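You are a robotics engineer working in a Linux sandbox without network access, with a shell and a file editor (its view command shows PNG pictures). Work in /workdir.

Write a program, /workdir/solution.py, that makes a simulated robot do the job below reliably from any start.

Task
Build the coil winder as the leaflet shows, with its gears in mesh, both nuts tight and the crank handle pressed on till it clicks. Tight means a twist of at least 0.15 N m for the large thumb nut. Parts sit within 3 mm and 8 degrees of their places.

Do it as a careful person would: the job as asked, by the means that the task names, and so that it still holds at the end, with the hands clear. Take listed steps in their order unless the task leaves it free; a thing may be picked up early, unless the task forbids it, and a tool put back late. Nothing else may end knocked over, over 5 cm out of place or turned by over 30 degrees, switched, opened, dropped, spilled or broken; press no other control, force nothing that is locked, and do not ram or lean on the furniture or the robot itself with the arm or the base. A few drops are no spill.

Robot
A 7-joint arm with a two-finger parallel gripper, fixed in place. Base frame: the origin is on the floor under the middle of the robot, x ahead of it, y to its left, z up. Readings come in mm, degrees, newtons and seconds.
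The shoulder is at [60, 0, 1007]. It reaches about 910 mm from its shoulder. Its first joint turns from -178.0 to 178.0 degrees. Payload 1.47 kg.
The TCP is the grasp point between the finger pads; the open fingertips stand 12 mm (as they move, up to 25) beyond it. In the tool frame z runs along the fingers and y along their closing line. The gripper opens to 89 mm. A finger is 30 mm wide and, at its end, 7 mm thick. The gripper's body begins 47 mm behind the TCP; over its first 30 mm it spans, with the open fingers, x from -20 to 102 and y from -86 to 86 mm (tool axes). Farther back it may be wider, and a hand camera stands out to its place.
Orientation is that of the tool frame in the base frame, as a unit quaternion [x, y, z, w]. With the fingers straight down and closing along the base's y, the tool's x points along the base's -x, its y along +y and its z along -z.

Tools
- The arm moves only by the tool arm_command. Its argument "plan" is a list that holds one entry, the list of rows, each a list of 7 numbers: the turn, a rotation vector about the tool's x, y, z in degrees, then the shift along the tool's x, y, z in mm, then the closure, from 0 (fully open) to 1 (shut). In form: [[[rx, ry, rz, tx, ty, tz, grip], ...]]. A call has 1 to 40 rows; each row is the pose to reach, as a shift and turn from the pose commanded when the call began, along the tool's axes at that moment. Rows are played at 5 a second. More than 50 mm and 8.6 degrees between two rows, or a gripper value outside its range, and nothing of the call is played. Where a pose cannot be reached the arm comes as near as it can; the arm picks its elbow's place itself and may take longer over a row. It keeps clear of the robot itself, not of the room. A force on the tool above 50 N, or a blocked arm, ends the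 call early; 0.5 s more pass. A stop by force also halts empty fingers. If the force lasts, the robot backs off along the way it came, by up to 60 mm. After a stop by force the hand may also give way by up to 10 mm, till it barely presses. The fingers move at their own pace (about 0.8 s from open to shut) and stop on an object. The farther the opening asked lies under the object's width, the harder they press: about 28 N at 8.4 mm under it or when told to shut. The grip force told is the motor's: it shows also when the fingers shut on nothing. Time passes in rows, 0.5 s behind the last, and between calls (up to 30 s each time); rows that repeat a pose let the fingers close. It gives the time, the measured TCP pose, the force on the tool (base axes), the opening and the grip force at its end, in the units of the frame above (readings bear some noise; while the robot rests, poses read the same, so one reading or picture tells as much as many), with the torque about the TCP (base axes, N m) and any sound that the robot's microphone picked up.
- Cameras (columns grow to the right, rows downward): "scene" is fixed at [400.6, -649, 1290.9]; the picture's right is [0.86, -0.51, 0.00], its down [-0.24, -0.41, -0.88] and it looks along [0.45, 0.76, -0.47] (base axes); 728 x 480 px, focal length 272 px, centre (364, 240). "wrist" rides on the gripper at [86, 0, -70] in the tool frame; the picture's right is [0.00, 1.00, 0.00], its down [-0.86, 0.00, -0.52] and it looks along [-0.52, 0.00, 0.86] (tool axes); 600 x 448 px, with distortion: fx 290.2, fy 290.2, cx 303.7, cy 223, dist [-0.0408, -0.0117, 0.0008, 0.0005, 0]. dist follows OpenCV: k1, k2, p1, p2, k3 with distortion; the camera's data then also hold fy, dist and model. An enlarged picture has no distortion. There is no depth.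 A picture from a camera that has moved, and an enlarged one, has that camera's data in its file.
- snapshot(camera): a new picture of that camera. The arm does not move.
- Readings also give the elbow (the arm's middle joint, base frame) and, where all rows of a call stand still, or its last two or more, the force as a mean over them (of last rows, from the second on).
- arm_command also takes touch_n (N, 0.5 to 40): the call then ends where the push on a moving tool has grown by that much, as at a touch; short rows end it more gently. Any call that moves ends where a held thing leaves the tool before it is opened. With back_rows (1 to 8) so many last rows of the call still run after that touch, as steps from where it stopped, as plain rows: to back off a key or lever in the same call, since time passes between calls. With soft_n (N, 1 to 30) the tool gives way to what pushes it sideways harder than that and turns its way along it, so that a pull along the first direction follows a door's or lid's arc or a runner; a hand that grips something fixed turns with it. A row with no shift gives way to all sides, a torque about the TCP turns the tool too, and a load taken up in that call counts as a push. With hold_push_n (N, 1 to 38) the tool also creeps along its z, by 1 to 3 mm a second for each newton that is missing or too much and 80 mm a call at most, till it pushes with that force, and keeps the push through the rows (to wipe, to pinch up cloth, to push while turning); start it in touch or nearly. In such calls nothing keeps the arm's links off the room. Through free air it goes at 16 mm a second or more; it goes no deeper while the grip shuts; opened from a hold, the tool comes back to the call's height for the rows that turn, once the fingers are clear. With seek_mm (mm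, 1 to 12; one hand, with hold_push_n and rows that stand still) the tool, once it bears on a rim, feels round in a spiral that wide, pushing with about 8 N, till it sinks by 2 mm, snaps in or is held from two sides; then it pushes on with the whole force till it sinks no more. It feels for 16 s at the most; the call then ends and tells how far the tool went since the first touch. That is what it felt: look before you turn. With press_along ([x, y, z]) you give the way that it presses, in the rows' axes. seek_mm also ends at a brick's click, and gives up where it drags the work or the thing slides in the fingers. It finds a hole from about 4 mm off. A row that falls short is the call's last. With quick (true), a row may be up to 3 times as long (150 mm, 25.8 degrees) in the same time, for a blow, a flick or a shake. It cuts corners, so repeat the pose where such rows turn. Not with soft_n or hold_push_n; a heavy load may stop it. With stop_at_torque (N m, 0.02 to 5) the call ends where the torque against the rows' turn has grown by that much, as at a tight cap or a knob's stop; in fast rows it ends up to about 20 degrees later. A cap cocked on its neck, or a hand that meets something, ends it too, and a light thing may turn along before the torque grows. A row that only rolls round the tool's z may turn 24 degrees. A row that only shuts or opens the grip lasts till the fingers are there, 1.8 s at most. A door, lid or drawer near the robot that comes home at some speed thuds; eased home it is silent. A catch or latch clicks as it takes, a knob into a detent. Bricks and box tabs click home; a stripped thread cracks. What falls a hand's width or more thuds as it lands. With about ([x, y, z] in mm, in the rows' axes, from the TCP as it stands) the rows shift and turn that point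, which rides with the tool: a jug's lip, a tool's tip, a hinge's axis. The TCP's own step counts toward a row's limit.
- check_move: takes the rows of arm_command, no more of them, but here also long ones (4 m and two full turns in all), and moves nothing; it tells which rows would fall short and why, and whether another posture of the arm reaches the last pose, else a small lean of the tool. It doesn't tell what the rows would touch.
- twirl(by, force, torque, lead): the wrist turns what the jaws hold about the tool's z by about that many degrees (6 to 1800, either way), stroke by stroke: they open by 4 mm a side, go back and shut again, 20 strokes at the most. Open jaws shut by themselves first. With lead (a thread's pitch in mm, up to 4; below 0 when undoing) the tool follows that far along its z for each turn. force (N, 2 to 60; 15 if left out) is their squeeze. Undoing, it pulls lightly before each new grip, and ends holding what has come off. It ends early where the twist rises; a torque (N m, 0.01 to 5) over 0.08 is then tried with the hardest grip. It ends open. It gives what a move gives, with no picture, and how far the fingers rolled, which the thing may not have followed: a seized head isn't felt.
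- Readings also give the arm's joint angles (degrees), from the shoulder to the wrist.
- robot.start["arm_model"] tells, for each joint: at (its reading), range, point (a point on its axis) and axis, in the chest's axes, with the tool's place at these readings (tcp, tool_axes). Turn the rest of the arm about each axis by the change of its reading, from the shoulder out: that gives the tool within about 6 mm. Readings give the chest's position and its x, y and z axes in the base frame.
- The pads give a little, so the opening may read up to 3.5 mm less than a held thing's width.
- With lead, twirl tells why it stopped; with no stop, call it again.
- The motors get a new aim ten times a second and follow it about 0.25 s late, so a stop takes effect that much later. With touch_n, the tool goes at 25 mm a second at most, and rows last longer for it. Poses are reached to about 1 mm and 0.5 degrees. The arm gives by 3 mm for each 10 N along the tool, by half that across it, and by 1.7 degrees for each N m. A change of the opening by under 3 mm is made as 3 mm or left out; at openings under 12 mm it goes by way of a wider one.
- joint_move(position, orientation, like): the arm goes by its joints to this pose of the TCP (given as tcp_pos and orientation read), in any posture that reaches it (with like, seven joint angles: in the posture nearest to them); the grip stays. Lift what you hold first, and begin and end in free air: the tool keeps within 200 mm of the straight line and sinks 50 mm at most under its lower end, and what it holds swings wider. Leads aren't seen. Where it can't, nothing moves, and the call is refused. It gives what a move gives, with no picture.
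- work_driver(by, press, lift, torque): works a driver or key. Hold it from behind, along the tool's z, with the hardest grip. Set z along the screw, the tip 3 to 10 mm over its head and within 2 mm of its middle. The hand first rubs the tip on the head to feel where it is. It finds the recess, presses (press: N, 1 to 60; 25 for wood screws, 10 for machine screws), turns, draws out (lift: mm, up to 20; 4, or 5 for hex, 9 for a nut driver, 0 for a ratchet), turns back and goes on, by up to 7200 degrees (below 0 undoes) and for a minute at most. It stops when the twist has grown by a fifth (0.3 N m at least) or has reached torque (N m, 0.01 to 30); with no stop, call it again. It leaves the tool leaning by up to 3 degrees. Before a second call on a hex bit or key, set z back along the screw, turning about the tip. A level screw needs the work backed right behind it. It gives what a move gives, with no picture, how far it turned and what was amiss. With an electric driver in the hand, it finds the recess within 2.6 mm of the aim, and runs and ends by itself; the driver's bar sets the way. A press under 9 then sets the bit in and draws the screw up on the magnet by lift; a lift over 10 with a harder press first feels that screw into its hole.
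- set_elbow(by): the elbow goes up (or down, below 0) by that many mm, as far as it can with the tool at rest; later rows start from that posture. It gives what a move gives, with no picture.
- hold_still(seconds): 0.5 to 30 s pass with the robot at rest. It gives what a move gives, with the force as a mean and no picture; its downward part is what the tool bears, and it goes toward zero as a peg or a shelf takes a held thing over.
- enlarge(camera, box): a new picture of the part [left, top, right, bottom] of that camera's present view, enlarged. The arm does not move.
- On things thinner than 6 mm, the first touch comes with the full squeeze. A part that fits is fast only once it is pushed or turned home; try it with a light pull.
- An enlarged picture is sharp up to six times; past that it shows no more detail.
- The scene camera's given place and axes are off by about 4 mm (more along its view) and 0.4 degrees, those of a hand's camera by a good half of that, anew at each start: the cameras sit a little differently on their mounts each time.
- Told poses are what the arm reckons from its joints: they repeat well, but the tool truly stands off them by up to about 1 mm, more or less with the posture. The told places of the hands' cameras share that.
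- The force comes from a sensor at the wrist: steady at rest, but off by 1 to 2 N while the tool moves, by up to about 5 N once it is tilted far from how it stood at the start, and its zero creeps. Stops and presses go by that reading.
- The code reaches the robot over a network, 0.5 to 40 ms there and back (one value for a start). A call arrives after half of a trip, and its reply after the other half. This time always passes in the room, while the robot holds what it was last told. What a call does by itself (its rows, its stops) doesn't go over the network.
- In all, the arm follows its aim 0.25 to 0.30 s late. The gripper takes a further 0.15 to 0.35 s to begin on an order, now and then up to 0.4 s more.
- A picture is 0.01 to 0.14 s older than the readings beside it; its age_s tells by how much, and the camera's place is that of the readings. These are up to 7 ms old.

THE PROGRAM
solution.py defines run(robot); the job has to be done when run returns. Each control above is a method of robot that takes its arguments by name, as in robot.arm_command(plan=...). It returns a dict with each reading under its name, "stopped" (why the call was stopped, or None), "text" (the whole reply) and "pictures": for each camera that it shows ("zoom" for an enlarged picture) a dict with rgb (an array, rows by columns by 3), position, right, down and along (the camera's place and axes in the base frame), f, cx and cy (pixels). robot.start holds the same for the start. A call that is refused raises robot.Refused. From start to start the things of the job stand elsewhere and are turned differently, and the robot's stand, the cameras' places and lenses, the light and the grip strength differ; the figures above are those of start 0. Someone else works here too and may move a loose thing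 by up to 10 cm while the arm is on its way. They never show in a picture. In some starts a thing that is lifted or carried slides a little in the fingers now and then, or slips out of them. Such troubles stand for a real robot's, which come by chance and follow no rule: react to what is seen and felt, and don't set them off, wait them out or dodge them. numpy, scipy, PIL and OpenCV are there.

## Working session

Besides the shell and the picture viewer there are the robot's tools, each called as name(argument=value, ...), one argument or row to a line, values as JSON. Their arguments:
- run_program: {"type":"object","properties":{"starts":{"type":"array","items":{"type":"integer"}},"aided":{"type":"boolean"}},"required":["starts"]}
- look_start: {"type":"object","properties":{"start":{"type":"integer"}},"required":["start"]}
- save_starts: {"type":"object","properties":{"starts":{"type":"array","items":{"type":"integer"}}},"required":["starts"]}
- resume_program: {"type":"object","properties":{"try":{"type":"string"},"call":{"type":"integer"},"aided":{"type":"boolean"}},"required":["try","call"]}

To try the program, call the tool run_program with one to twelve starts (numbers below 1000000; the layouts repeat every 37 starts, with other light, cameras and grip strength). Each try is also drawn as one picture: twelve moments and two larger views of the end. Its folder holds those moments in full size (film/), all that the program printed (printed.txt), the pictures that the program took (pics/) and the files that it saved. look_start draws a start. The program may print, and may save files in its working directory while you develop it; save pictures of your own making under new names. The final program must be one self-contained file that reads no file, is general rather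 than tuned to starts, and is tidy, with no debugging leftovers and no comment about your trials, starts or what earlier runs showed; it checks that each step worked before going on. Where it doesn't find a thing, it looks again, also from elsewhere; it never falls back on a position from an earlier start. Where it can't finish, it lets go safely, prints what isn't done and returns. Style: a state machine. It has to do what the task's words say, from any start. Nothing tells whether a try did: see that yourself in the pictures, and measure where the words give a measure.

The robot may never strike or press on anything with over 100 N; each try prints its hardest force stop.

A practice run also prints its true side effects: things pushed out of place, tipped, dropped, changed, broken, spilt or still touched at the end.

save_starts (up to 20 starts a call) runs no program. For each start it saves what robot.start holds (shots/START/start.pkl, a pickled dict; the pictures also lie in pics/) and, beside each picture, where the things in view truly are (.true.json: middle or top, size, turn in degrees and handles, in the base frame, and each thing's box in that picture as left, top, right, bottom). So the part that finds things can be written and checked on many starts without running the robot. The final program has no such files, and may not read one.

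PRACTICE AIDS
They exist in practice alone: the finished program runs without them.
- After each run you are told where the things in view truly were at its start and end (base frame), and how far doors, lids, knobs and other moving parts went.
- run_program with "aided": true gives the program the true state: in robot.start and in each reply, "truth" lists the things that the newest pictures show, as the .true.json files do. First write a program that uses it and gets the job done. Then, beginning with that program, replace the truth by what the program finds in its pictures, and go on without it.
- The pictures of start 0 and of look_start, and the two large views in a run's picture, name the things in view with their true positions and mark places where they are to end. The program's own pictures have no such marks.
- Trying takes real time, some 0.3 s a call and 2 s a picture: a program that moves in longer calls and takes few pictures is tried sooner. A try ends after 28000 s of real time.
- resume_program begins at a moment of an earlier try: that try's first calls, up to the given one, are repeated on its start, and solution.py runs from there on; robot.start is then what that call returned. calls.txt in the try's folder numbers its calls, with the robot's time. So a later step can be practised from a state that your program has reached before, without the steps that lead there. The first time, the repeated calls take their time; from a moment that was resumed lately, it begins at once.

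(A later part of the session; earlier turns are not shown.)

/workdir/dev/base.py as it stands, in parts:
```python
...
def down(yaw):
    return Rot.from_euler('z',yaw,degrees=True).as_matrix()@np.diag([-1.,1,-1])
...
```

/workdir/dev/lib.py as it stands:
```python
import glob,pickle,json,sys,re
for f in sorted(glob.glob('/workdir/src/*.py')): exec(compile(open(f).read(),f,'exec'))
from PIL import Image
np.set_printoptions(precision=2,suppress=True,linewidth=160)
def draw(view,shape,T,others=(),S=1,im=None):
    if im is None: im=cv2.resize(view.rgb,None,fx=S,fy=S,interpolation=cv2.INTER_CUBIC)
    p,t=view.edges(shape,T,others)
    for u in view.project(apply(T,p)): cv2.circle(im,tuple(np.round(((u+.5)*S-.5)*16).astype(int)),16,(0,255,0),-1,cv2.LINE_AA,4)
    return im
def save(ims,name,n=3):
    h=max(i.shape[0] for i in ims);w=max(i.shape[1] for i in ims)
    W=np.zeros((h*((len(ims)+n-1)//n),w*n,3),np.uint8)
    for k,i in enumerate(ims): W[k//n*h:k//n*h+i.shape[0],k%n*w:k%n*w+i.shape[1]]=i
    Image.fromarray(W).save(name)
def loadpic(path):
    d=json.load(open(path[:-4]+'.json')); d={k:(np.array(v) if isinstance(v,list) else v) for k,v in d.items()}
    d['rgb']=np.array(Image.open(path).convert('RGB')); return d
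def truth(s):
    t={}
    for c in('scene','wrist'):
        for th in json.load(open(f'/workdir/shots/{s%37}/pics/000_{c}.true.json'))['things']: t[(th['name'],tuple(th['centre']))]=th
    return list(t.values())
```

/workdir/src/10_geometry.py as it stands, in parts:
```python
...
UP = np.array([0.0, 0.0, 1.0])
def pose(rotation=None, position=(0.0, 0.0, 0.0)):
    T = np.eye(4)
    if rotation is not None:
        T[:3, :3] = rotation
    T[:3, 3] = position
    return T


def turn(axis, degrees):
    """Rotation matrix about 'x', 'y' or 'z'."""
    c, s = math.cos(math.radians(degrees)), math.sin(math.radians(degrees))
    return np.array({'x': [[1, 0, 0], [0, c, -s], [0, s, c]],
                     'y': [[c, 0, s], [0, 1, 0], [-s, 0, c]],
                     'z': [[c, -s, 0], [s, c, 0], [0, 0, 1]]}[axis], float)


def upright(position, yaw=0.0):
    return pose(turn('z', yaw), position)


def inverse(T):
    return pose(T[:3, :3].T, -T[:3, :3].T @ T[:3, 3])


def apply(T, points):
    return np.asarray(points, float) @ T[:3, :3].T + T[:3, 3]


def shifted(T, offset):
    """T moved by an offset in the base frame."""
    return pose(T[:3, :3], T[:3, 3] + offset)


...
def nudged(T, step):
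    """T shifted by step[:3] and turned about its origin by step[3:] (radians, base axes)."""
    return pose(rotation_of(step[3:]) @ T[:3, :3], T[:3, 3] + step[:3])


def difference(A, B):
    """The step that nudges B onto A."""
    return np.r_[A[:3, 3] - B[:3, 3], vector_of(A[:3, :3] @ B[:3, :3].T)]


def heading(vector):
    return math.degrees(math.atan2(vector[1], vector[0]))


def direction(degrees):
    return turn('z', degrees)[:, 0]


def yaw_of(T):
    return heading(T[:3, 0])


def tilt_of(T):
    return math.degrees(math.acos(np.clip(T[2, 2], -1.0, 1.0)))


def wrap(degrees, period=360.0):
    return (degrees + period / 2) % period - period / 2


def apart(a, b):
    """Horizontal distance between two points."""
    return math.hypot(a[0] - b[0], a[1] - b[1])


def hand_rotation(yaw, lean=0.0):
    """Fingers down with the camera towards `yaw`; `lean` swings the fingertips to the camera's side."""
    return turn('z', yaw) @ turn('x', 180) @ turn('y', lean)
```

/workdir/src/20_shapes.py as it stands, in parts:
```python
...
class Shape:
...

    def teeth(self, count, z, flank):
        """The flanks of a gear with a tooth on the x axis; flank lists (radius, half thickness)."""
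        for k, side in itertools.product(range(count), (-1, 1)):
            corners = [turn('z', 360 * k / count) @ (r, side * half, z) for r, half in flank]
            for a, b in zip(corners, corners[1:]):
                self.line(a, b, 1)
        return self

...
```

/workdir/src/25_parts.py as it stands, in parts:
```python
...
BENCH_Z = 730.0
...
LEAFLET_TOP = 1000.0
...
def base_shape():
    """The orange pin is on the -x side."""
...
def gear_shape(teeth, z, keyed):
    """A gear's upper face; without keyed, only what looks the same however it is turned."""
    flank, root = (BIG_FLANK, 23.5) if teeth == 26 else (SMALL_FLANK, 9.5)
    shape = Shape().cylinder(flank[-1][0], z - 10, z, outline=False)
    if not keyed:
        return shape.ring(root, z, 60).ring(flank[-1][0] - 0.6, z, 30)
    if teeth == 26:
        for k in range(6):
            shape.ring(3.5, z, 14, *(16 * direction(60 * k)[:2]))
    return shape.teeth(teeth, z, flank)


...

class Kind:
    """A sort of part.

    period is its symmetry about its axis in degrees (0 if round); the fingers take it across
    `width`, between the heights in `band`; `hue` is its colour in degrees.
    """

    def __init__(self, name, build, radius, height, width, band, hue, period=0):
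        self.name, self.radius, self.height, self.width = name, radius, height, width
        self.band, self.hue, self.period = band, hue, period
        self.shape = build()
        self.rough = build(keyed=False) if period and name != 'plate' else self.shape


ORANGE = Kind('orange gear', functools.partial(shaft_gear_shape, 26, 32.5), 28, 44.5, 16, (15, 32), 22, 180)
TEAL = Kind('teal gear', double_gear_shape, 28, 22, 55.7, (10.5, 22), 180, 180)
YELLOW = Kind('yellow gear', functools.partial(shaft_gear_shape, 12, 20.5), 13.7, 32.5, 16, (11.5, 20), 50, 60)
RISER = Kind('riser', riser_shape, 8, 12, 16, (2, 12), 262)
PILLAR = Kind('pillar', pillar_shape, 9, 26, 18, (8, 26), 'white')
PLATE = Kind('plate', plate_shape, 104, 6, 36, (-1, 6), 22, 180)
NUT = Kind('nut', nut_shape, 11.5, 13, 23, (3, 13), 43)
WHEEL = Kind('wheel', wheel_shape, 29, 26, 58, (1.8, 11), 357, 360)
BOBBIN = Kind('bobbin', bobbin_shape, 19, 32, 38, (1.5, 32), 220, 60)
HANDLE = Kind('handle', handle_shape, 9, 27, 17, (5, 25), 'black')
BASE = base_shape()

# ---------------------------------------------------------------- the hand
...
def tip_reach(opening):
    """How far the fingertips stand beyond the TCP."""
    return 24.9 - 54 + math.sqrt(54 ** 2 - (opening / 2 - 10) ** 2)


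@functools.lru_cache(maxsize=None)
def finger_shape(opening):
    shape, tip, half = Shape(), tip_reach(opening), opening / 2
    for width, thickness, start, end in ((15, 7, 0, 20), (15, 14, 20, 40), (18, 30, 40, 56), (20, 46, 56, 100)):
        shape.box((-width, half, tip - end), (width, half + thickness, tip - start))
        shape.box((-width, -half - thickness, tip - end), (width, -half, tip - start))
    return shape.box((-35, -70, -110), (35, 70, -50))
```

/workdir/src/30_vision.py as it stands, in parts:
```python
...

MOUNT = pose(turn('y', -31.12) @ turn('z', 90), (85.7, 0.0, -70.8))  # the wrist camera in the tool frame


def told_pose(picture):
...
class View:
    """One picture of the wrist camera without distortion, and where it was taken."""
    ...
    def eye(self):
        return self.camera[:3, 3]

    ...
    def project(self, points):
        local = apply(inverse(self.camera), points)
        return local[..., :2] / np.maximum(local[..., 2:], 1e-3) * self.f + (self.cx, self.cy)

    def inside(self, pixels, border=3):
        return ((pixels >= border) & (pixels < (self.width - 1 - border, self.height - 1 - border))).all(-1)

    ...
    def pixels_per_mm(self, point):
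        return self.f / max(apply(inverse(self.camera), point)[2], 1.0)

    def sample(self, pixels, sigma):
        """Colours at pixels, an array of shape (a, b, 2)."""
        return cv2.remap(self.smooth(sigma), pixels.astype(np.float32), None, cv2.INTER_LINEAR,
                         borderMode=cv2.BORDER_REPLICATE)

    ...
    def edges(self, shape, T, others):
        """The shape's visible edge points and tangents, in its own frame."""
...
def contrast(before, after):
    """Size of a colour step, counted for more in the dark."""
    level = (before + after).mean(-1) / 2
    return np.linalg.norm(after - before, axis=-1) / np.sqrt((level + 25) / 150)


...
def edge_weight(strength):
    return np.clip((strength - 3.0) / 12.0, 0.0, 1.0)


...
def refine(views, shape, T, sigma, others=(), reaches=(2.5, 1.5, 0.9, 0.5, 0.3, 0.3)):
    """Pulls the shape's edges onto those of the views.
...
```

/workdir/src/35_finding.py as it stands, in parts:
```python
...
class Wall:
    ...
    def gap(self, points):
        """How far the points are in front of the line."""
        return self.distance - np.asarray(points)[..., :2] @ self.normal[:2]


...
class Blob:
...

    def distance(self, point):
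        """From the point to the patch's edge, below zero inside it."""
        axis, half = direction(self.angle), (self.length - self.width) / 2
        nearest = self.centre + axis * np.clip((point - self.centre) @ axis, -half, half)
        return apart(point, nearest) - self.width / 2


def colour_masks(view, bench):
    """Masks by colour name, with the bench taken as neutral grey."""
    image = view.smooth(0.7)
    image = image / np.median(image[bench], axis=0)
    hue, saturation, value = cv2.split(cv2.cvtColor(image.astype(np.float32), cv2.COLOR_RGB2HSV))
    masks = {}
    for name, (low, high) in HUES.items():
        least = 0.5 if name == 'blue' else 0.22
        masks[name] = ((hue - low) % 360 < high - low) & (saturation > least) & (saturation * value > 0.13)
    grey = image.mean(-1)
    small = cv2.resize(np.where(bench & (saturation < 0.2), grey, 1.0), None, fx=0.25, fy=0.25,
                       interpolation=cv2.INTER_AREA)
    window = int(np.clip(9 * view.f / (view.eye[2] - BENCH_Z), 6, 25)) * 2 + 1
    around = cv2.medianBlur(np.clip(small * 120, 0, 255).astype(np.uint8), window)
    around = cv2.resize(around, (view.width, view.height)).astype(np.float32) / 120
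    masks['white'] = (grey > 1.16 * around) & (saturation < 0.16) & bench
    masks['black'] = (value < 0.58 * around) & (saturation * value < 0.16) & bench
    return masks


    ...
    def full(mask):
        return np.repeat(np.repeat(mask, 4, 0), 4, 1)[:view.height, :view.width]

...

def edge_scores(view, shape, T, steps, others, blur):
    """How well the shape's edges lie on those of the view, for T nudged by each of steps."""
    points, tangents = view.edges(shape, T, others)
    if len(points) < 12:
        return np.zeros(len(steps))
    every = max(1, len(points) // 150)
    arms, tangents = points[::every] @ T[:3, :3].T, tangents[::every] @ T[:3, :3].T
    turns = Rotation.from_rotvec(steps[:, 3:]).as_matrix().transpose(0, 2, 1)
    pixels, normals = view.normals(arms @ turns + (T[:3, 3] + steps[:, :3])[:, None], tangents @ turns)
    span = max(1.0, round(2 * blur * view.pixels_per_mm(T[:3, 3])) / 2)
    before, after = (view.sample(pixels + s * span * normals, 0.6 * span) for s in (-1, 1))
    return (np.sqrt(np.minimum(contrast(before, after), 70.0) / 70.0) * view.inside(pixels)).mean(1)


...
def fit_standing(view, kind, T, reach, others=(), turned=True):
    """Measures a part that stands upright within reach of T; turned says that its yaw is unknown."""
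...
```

```bash
cd /workdir; df -h /workdir /tmp | tail -2; du -sh runs shots
python3 - <<'E'
import re
p='src/25_parts.py'; s=open(p).read()
a=s.index('class Kind:'); b=s.index('BASE = base_shape()')
s=s[:a]+'''class Kind:
    """A sort of part.

    The fingers take it across `width`, with their tips `floor` above its foot. From above it makes
    a patch of this `colour` and `area`. It looks the same after a turn by `period` (0 if round).
    """

    def __init__(self, name, build, radius, height, width, floor, colour, area, period=0):
        self.name, self.radius, self.height, self.width, self.floor = name, radius, height, width, floor
        self.colour, self.area, self.period = colour, area, period
        self.shape = build()
        self.rough = build(keyed=False) if period and name != 'plate' else self.shape
        self.opening = round(width + 14)


ORANGE = Kind('orange gear', functools.partial(shaft_gear_shape, 26, 32.5), 28, 44.5, 16, 15, 'orange', 2650, 180)
TEAL = Kind('teal gear', double_gear_shape, 28, 22, 55.7, 11.5, 'teal', 2650, 180)
YELLOW = Kind('yellow gear', functools.partial(shaft_gear_shape, 12, 20.5), 13.7, 32.5, 16, 12, 'yellow', 800, 60)
RISER = Kind('riser', riser_shape, 8, 12, 16, 2, 'purple', 270)
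PILLAR = Kind('pillar', pillar_shape, 9, 26, 18, 8, 'white', 290)
PLATE = Kind('plate', plate_shape, 104, 6, 36, -1, 'orange', 7700, 180)
NUT = Kind('nut', nut_shape, 11.5, 13, 23, 3, 'yellow', 530)
WHEEL = Kind('wheel', wheel_shape, 29, 26, 58, 2, 'red', 2950, 360)
BOBBIN = Kind('bobbin', bobbin_shape, 19, 32, 38, 2, 'blue', 1400, 60)
HANDLE = Kind('handle', handle_shape, 9, 27, 17, 7, 'black', 370)
'''+s[b:]
open(p,'w').write(s)
p='src/35_finding.py'; s=open(p).read()
s=s.replace("least = 0.5 if name == 'blue' else 0.22","least = 0.36 if name == 'blue' else 0.22")
open(p,'w').write(s)
E
cat > /tmp/t2.py <<'E'
exec(open('/workdir/dev/lib.py').read())
import time
D=pickle.load(open('/workdir/runs/005_start0/data.pkl','rb')); print(list(D)[:60])
d,Tb,corr=pickle.load(open('/workdir/dev/cal0.pkl','rb'))
T=truth(0)
K={1:ORANGE,2:TEAL,3:RISER,4:YELLOW,6:PILLAR,7:WHEEL,8:BOBBIN,9:NUT}
ims=[]
for n,k in K.items():
    for j in (0,1):
        v=View(D[f'p{n}_{j}'],corr,89); th=T[n]
        g=upright([th['centre'][0]+4,th['centre'][1]-3,730],0)
        t=time.time(); f=fit_standing(v,k,g,8); t=time.time()-t
        print(k.name,j,f.T[:3,3]-[*th['centre'][:2],730],round(wrap(yaw_of(f.T)-th['yaw'],k.period or 1e-3),1),round(f.quality,2),round(t,2),round(v.pixels_per_mm(g[:3,3]),1))
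        ims.append(cv2.resize(draw(v,k.shape,f.T),None,fx=.6,fy=.6,interpolation=cv2.INTER_AREA))
save(ims,'/tmp/a.png',4)
E
python3 /tmp/t2.py
```

```text
/dev/vda        252G  1.7G   80G   3% /
/dev/vda        252G  1.7G   80G   3% /
246M	runs
54M	shots
['cal0', 'calz0', 'cal1', 'calz1', 'cal2', 'calz2', 'cal3', 'calz3', 'cal4', 'calz4', 'p0_0', 'p0_0_0', 'p0_0_1', 'p0_0_2', 'p0_0_3', 'p0_0_4', 'p1_0', 'p2_0', 'p3_0', 'p4_0', 'p5_0', 'p5_0_0', 'p5_0_1', 'p5_0_2', 'p5_0_3', 'p5_0_4', 'p6_0', 'p7_0', 'p9_0', 'p11_0', 'p0_1', 'p0_1_0', 'p0_1_1', 'p0_1_2', 'p0_1_3', 'p0_1_4', 'p1_1', 'p2_1', 'p3_1', 'p4_1', 'p5_1', 'p5_1_0', 'p5_1_1', 'p5_1_2', 'p5_1_3', 'p5_1_4', 'p6_1', 'p7_1', 'p8_1', 'p9_1', 'p11_1', 'p0_2', 'p0_2_0', 'p0_2_1', 'p0_2_2', 'p0_2_3', 'p0_2_4', 'p1_2', 'p2_2', 'p4_2']
orange gear 0 [-0.56  0.3   0.72] -0.1 0.92 0.18 5.5
orange gear 1 [-0.64  0.2   0.86] -0.2 0.95 0.12 5.6
teal gear 0 [-0.03  0.06  0.59] -0.0 1.0 0.16 5.8
teal gear 1 [-0.14 -0.03  0.84] -0.1 1.0 0.15 5.8
riser 0 [-0.07  0.72  0.86] -0.0 1.0 0.03 17.4
riser 1 [-0.4   0.67  0.91] -0.0 0.98 0.03 17.0
yellow gear 0 [-0.46  0.    0.26] 15.0 0.51 0.06 9.3
yellow gear 1 [-0.49 -0.21  1.04] 0.3 0.81 0.06 9.5
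pillar 0 [-0.37  0.73  1.55] -0.0 0.64 0.02 11.2
pillar 1 [-0.3   0.5   1.29] -0.0 0.91 0.03 11.3
wheel 0 [-0.37 -0.15  0.75] -0.1 0.96 0.24 5.5
wheel 1 [-0.53  0.06  0.83] 83.6 0.58 0.28 5.6Traceback (most recent call last):
  File "/tmp/t2.py", line 10, in <module>
    v=View(D[f'p{n}_{j}'],corr,89); th=T[n]
           ~^^^^^^^^^^^^^
KeyError: 'p8_0'
```

```bash
cd /workdir; sed -i "s/    for j in (0,1):/    for j in (0,1):\n        if f'p{n}_{j}' not in D: continue/" /tmp/t2.py; rm -f /tmp/a.png; python3 /tmp/t2.py | tail -3
```

```text
bobbin 1 [-0.01  0.42  1.32] -0.0 0.9 0.06 8.0
nut 0 [-0.41  0.15  0.58] 0.0 0.69 0.03 12.9
nut 1 [-0.48  0.18  0.69] 0.0 0.83 0.03 12.9
```

View /tmp/a.png

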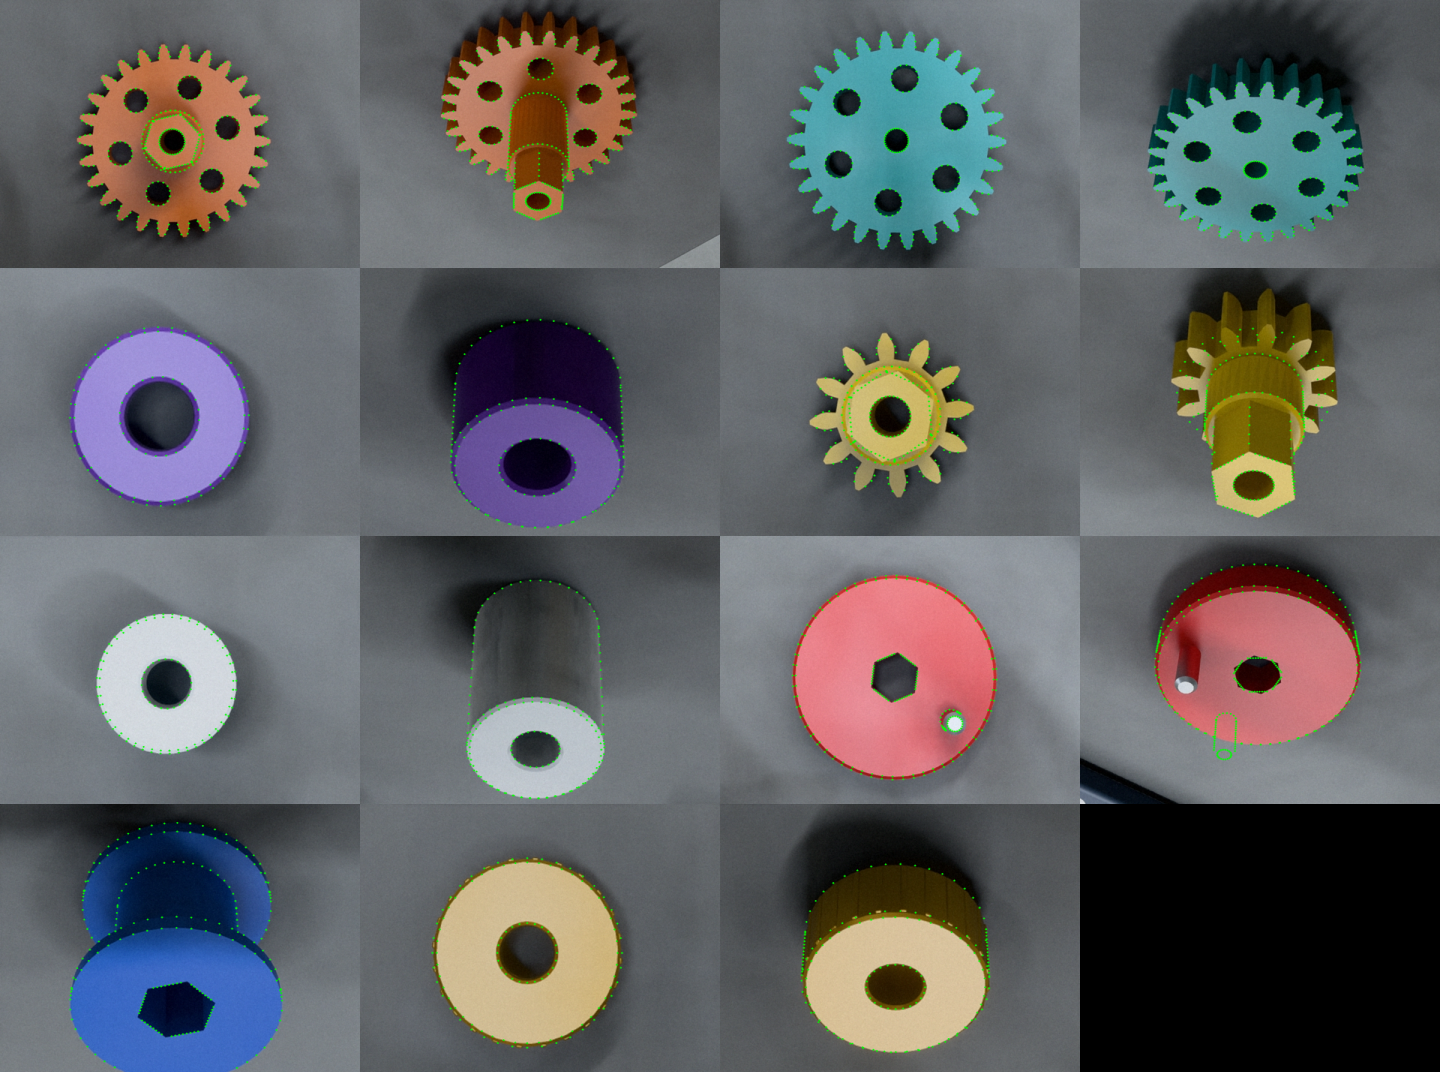

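```bash
cd /workdir
python3 - <<'E'
p='src/20_shapes.py'; s=open(p).read()
s=s.replace('''    def teeth(self, count, z, flank):
        """The flanks of a gear with a tooth on the x axis; flank lists (radius, half thickness)."""
        for k, side in itertools.product(range(count), (-1, 1)):
            corners = [turn('z', 360 * k / count) @ (r, side * half, z) for r, half in flank]''','''    def teeth(self, count, first, z, flank):
        """The flanks of a gear with a tooth at the angle `first`; flank lists (radius, half thickness)."""
        for k, side in itertools.product(range(count), (-1, 1)):
            corners = [turn('z', first + 360 * k / count) @ (r, side * half, z) for r, half in flank]''')
s+='''
    def clearances(self, points):
        """For each solid, carried down to the ground, how far the points are outside it."""
        def outside(beside, above):
            return np.hypot(np.maximum(beside, 0), np.maximum(above, 0)) + np.minimum(np.maximum(beside, above), 0)

        x, y, z = np.moveaxis(points, -1, 0)
        for centre_x, centre_y, radius, _, top in self.cylinders:
            yield outside(np.hypot(x - centre_x, y - centre_y) - radius, z - top)
        for low, high in self.boxes:
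            yield outside(np.maximum(np.maximum(low[0] - x, x - high[0]), np.maximum(low[1] - y, y - high[1])),
                          z - high[2])
'''
open(p,'w').write(s)
p='src/25_parts.py'; s=open(p).read()
s=s.replace("return shape.teeth(teeth, z, flank)","return shape.teeth(teeth, 0 if teeth == 26 else 15, z, flank)")
s=s.replace('''    """A gear's upper face; without keyed, only what looks the same however it is turned."""''','''    """A gear's upper face, with a tooth (big gears) or a gap (small ones) on the x axis.

    Without keyed, only what looks the same however it is turned.
    """''')
s+='''

@functools.lru_cache(maxsize=None)
def hand_points(opening):
    """Points on the hand's surface, and the room to leave about each."""
    tip, half = tip_reach(max(opening - 14, 0)), opening / 2
    fingers, body = [], []
    for side in (-1, 1):
        for back, thickness, width in ((0, 7, 15), (10, 7, 15), (20, 9, 15), (30, 14, 15), (42, 24, 18), (56, 38, 20)):
            fingers += itertools.product(np.linspace(-width, width, 5), (side * half, side * (half + thickness)),
                                         [tip - back])
        body += itertools.product((-20, 20), (0, side * (half + 42)), (-47, -77))
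        body += itertools.product((40, 70, 102), (0, side * 25, side * 50), (-47, -100))
    body += [48 * direction(a) - back * UP for a in range(0, 360, 45) for back in (100, 150, 200, 250, 300)]
    return np.array(fingers + body, float), np.r_[np.zeros(len(fingers)), np.full(len(body), 7.0)]
'''
open(p,'w').write(s)

p='src/35_finding.py'; s=open(p).read()
a=s.index('def edge_scores(')
rest=s[a:]; open(p,'w').write(s[:a].rstrip()+'\n')
open('/tmp/rest.py','w').write(rest)
E
cat > src/37_fitting.py <<'E'
# ---------------------------------------------------------------- fitting the kit's shapes


def edge_scores(view, shape, T, steps, others, blur):
    """How well the shape's edges lie on those of the view, for T nudged by each of steps."""
    points, tangents = view.edges(shape, T, others)
    if len(points) < 12:
        return np.zeros(len(steps))
    every = max(1, len(points) // 150)
    arms, tangents = points[::every] @ T[:3, :3].T, tangents[::every] @ T[:3, :3].T
    turns = Rotation.from_rotvec(steps[:, 3:]).as_matrix().transpose(0, 2, 1)
    pixels, normals = view.normals(arms @ turns + (T[:3, 3] + steps[:, :3])[:, None], tangents @ turns)
    span = max(1.0, round(2 * blur * view.pixels_per_mm(T[:3, 3])) / 2)
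    before, after = (view.sample(pixels + s * span * normals, 0.6 * span) for s in (-1, 1))
    return (np.sqrt(np.minimum(contrast(before, after), 70.0) / 70.0) * view.inside(pixels)).mean(1)


def search(view, shape, starts, others, blur, *sweeps):
    """The best pose on a grid about any of starts; a sweep is a step (6 numbers) and its multiples to try."""
    steps = np.zeros((1, 6))
    for step, multiples in sweeps:
        steps = (steps[:, None] + np.outer(multiples, step)[None]).reshape(-1, 6)
    scores = np.array([np.concatenate([edge_scores(view, shape, T, steps[k:k + 2000], others, blur)
                                       for k in range(0, len(steps), 2000)]) for T in starts])
    start, step = np.unravel_index(scores.argmax(), scores.shape)
    return nudged(starts[start], steps[step])


def slide(axis, reach, step):
    return np.r_[axis, 0, 0, 0], np.arange(-round(reach / step), round(reach / step) + 1) * step


def swing(axis, reach, step):
    return np.r_[0, 0, 0, np.radians(axis)], np.arange(-round(reach / step), round(reach / step) + 1) * step


def slides(reach, step):
    return slide((1, 0, 0), reach, step), slide((0, 1, 0), reach, step)


def turned_copies(T, period):
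    return [T @ upright((0, 0, 0), yaw) for yaw in range(0, period, 60)]


def fit_base(view, T):
    T = search(view, BASE, [T], (), 1.0, *slides(12, 1.0), swing(UP, 10, 1.25))
    return refine([view], BASE, T, (3, 3, 3, 0.3, 0.3, 3))


def fit_standing(view, kind, T, reach, others=()):
    """Measures a part that stands upright within reach of T, however it is turned."""
    if kind is PLATE:
        T = search(view, kind.shape, [T], others, 1.5, *slides(reach, 1.5), swing(UP, 6, 1.0))
    else:
        T = search(view, kind.rough, [T], others, 0.8, *slides(reach, 0.8))
        if kind.period:
            T = search(view, kind.shape, turned_copies(T, kind.period), others, 0.5,
                       *slides(1.2, 0.6), swing(UP, 30, 1.5))
    sigma = (3, 3, 1.0, 0.01, 0.01, 5 if kind.period else 0.01)
    return refine([view], kind.shape, T, sigma, others, (1.2, 0.8, 0.5, 0.3, 0.3))


def fit_lying(view, kind, centre, reach, others=()):
    """Measures a round part that lies on its side with its middle within reach of centre."""
    middle = pose(None, (0, 0, -kind.height / 2))
    starts = [pose(turn('z', yaw) @ turn('y', 88.5), (*centre[:2], BENCH_Z + kind.width / 2)) @ middle
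              for yaw in range(0, 360, 12)]
    T = search(view, kind.shape, starts, others, 0.8, *slides(reach, 1.0))
    ends = (T, T @ inverse(middle) @ pose(turn('x', 180)) @ middle)
    fits = [refine([view], kind.shape, end, (3, 3, 0.7, 3, 3, 8), others, (2.0, 1.5, 1.0, 0.6, 0.4, 0.3, 0.3))
            for end in ends]
    return max(fits, key=lambda fit: fit.quality)


def fit_held(view, kind, T):
    """Measures a part that was last known at T between the fingers."""
    sigma = (0.7, 0.7, 0.7, 2, 2, 5 if kind.period else 0.01)
    fit = refine([view], kind.shape, T, sigma, (), (1.5, 1.0, 0.6, 0.4, 0.3, 0.3))
    if fit.quality < GOOD_FIT:
        forward, across = direction(heading(view.tool[:3, 1]) + 90), view.tool[:3, 1]
        T = search(view, kind.rough, [T], (), 0.8, slide(forward, 12, 0.8), slide(UP, 12, 0.8), slide(across, 2, 1.0),
                   swing(across, 12, 3.0))
        if kind.period and kind is not PLATE:
            T = search(view, kind.shape, turned_copies(T, kind.period), (), 0.5, *slides(1.2, 0.6),
                       swing(T[:3, 2], 30, 1.5))
        sigma = (3, 3, 3, 5, 5, sigma[5])
        fit = max(fit, refine([view], kind.shape, T, sigma), key=lambda f: f.quality)
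    return fit


def calibrate(views, T):
    """The camera's true seat on the hand, and the base's pose, from views of the base at several yaws."""
    sigma = np.r_[2.5, 2.5, 2.5, np.radians([0.3] * 3), 20, 20, 0.2, np.radians([0.05, 0.05, 10])]

    def unpack(x):
        correction = nudged(np.eye(4), x[:6] * sigma[:6])
        for view in views:
            view.camera = view.told @ correction
        return correction, nudged(T, x[6:] * sigma[6:])

    def residuals(x):
        base = unpack(x)[1]
        errors = [x]
        for view, points, found, normals, strength, span in matches:
            error = ((found - view.project(apply(base, points))) * normals).sum(1) / (0.6 * span)
            errors.append(np.sqrt(edge_weight(strength) / (1 + error ** 2)) * error)
        return np.concatenate(errors)

    fits = [fit_base(view, T) for view in views]
    matches = [match for fit in fits for match in fit.matches]
    correction, base = unpack(least_squares(residuals, np.zeros(12)).x)
    return correction, refine(views, BASE, base, (1, 1, 0.2, 0.05, 0.05, 1), (), (0.5, 0.3))
E
cat > src/40_room.py <<'E'
# ---------------------------------------------------------------- where the hand can go

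SHOULDER = np.array([60.0, 0.0, 1007.0])
LONGEST = 643.0  # from the shoulder to the wrist joint, a little short of the straight arm
HEIGHTS = {'red': 26, 'orange': 45, 'yellow': 33, 'teal': 22, 'blue': 32, 'purple': 12, 'white': 26, 'black': 18}
HOVER = 65.0


def stretch(tools):
    """From the shoulder to the wrist joint, for one tool pose or many."""
    axis = tools[..., :3, 2]
    offset = tools[..., :3, 3] - 247 * axis - SHOULDER
    along = (offset * axis).sum(-1)
    return np.hypot(np.linalg.norm(offset - along[..., None] * axis, axis=-1) - 76, along)


def hand_angles(tools):
    """The camera's direction, counted from straight away from the robot, and the lean."""
    outward = tools[..., :2, 3] - SHOULDER[:2]
    yaw = np.arctan2(tools[..., 1, 1], tools[..., 0, 1]) + np.pi / 2
    lean = np.arctan2(tools[..., 0, 2] * np.cos(yaw) + tools[..., 1, 2] * np.sin(yaw), -tools[..., 2, 2])
    return wrap(np.degrees(yaw - np.arctan2(outward[..., 1], outward[..., 0]))), np.degrees(lean)


def hand_at(position, twist, lean):
    return pose(hand_rotation(heading(position - SHOULDER) + twist, lean), position)


def carried(tools, points):
    """Points of the tool frame, in the base frame for each of many tool poses."""
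    return points @ tools[..., :3, :3].swapaxes(-1, -2) + tools[..., None, :3, 3]


def shortfall(clearance, wanted, least):
    """A cost that is 0 with the wanted clearance, 1 with the least, and endless below that."""
    return np.where(clearance < least, np.inf, (np.maximum(wanted - clearance, 0) / (wanted - least)) ** 2)


class Room:
    """What is known to stand about."""

    def __init__(self):
        self.wall = None
        self.blobs = []
        self.base = None
        self.fitted = {}

    def things(self, without=None):
        """The base and what is fitted to it, as (shape, pose)."""
        if self.base is None:
            return []
        return [(BASE, self.base)] + [(step.kind.shape, T) for step, T in self.fitted.items() if step is not without]

    def ceiling(self):
        """A height that is well over everything on the bench."""
        return max([BENCH_Z + 51] + [T[2, 3] + step.kind.height for step, T in self.fitted.items()]) + 15

    def loose(self):
        """The patches that are not the base or on it."""
        if self.base is None:
            return self.blobs
        return [b for b in self.blobs if (np.abs(apply(inverse(self.base), b.centre)[:2]) > (112, 50)).any()]

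    def wall_clearance(self, points):
        height = points[..., 2] - BENCH_Z
        recess = np.minimum(0.25 * height, 0.72 * (LEAFLET_TOP - points[..., 2]))
        return np.where(points[..., 2] < LEAFLET_TOP + 25, self.wall.gap(points) + np.maximum(recess, 0), 999.0)

    def cost(self, tools, opening, own=None):
        """How awkward each of the tool poses is, coming from above; endless where it cannot be.

        own is the foot of the part that is being taken, which is no obstacle.
        """
        tools = np.asarray(tools)
        raised = tools + pose(np.zeros((3, 3)), HOVER * UP) * [[1], [1], [1], [0]]
        twist, lean = hand_angles(tools)
        cost = shortfall(LONGEST - stretch(tools), 25, 0) + shortfall(LONGEST + 4 - stretch(raised), 10, 0)
        cost += shortfall(145 - np.abs(twist), 130, 0) + (lean * np.sin(np.radians(twist)) / 25) ** 2
        possible = np.isfinite(cost)
        local, pad = hand_points(opening)
        points = carried(tools[possible], local)
        to_wall = np.minimum(self.wall_clearance(points), self.wall_clearance(points + HOVER * UP))
        crowding = 2 * shortfall((to_wall - pad).min(1), 25, 3)
        crowding += shortfall((points[..., 2] - pad - BENCH_Z).min(1), 0.6, 0.5)
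        for shape, T in self.things():
            for clearance in shape.clearances(apply(inverse(T), points)):
                crowding += shortfall((clearance - pad).min(1), 6, 0.5)
        for blob in self.loose():
            if own is None or blob.distance(own) > 3:
                height = 18 if blob.length > 150 else HEIGHTS[blob.colour]
                clearance = np.maximum(blob.distance(points), points[..., 2] - BENCH_Z - height) - pad
                crowding += 4 * shortfall(np.maximum(clearance.min(1), -3), 8, -3.1)
        cost[possible] += crowding
        return cost

    def cleared(self, tool, points, floor):
        """The tool pose, shifted until these points of its frame are above floor and off the wall, in reach."""
        tool = shifted(tool, max(0.0, floor - apply(tool, points)[:, 2].min()) * UP)
        for _ in range(12):
            short = 15 - self.wall_clearance(apply(tool, points)).min()
            tool = shifted(tool, -max(short, 0.0) * self.wall.normal)
            over = stretch(tool) - LONGEST - 4
            if over <= 0:
                break
            tool = shifted(tool, -(over + 0.5) * direction(heading(tool[:3, 3] - SHOULDER)))
        return tool

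    def route(self, start, goal, points):
        """Ways from start to goal for the hand and its load: up, across, and down."""
        floor = self.ceiling()
        ends = [shifted(T, max(0.0, floor - apply(T, points)[:, 2].min()) * UP) for T in (start, goal)]
        first, last = (np.r_[T[:3, 3], hand_angles(T)] for T in ends)
        count = 2 + int(max(np.linalg.norm((last - first)[:3]) / 40, np.abs(last - first)[3:].max() / 8))
        across = [self.cleared(hand_at(x[:3], *x[3:]), points, floor) for x in np.linspace(first, last, count + 1)[1:-1]]
        return [ends[0]], across + [ends[1]], [goal]
E
python3 - <<'E'
p='/workdir/src/35_finding.py'; s=open(p).read()
s=s.replace('''    def distance(self, point):
        """From the point to the patch's edge, below zero inside it."""
        axis, half = direction(self.angle), (self.length - self.width) / 2
        nearest = self.centre + axis * np.clip((point - self.centre) @ axis, -half, half)
        return apart(point, nearest) - self.width / 2
''','''    def distance(self, points):
        """From the points to the patch's edge, below zero inside it."""
        offset = (points - self.centre) @ turn('z', self.angle)
        along = np.maximum(np.abs(offset[..., 0]) - (self.length - self.width) / 2, 0)
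        return np.hypot(along, offset[..., 1]) - self.width / 2
''')
open(p,'w').write(s)
p='/workdir/src/30_vision.py'; s=open(p).read()
s=s.replace("  # the wrist camera in the tool frame\n","  # the wrist camera in the tool frame\nGOOD_FIT = 0.6\n")
open(p,'w').write(s)
E
cat >> /tmp/t2.py <<'E'
for j in (0,1):
    v=View(D[f'p11_{j}'],corr,89); th=T[11]
    t=time.time(); f=fit_lying(v,HANDLE,np.array(th['centre'])+[3,-2,0],8); print(time.time()-t,f.quality,apply(f.T,(0,0,13.5))-th['centre'],heading(f.T[:3,2]),tilt_of(f.T))
    ims.append(cv2.resize(draw(v,HANDLE.shape,f.T),None,fx=.6,fy=.6,interpolation=cv2.INTER_AREA))
save(ims[-2:]+ims[6:8],'/tmp/a.png',4)
V=[View(D[f'calz{k}'],np.eye(4),89) for k in (0,2,4)]
t=time.time(); c,f=calibrate(V,upright([544,336,730],-92)); print(time.time()-t,difference(c,np.eye(4))*[1,1,1,57,57,57],f.quality,f.T[:3,3],yaw_of(f.T)); print(difference(corr,np.eye(4))*[1,1,1,57,57,57],Tb[:3,3])
E
rm /tmp/a.png; python3 /tmp/t2.py | tail -14
```

```text
riser 1 [-0.4   0.67  0.91] -0.0 0.98 0.03 17.0
yellow gear 0 [-0.46 -0.01  0.54] 0.0 0.69 0.08 9.3
yellow gear 1 [-0.41 -0.16  0.93] -0.1 0.85 0.08 9.5
pillar 0 [-0.37  0.73  1.55] -0.0 0.64 0.03 11.2
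pillar 1 [-0.3   0.5   1.29] -0.0 0.91 0.03 11.3
wheel 0 [-0.37 -0.15  0.75] -0.1 0.96 0.27 5.5
wheel 1 [-0.52  0.07  0.82] -0.0 0.91 0.35 5.6
bobbin 1 [-0.01  0.42  1.32] -0.0 0.9 0.07 8.0
nut 0 [-0.41  0.15  0.58] 0.0 0.69 0.03 12.9
nut 1 [-0.48  0.18  0.69] 0.0 0.83 0.03 12.9
0.26835107803344727 0.5846153846153846 [-0.05  0.75 -0.07] 77.21393094838022 87.09800015659741
0.27821993827819824 0.574468085106383 [ 0.77  0.84 -0.1 ] 77.46664318019195 86.67454425053764
1.1741042137145996 [ 1.83 -1.82  1.53  0.04 -0.17  0.13] 0.9300567107750473 [540.96 340.53 730.03] -95.55777551750708
[ 1.54 -1.58  0.81 -0.02 -0.05 -0.07] [540.85 340.59 731.08]
```

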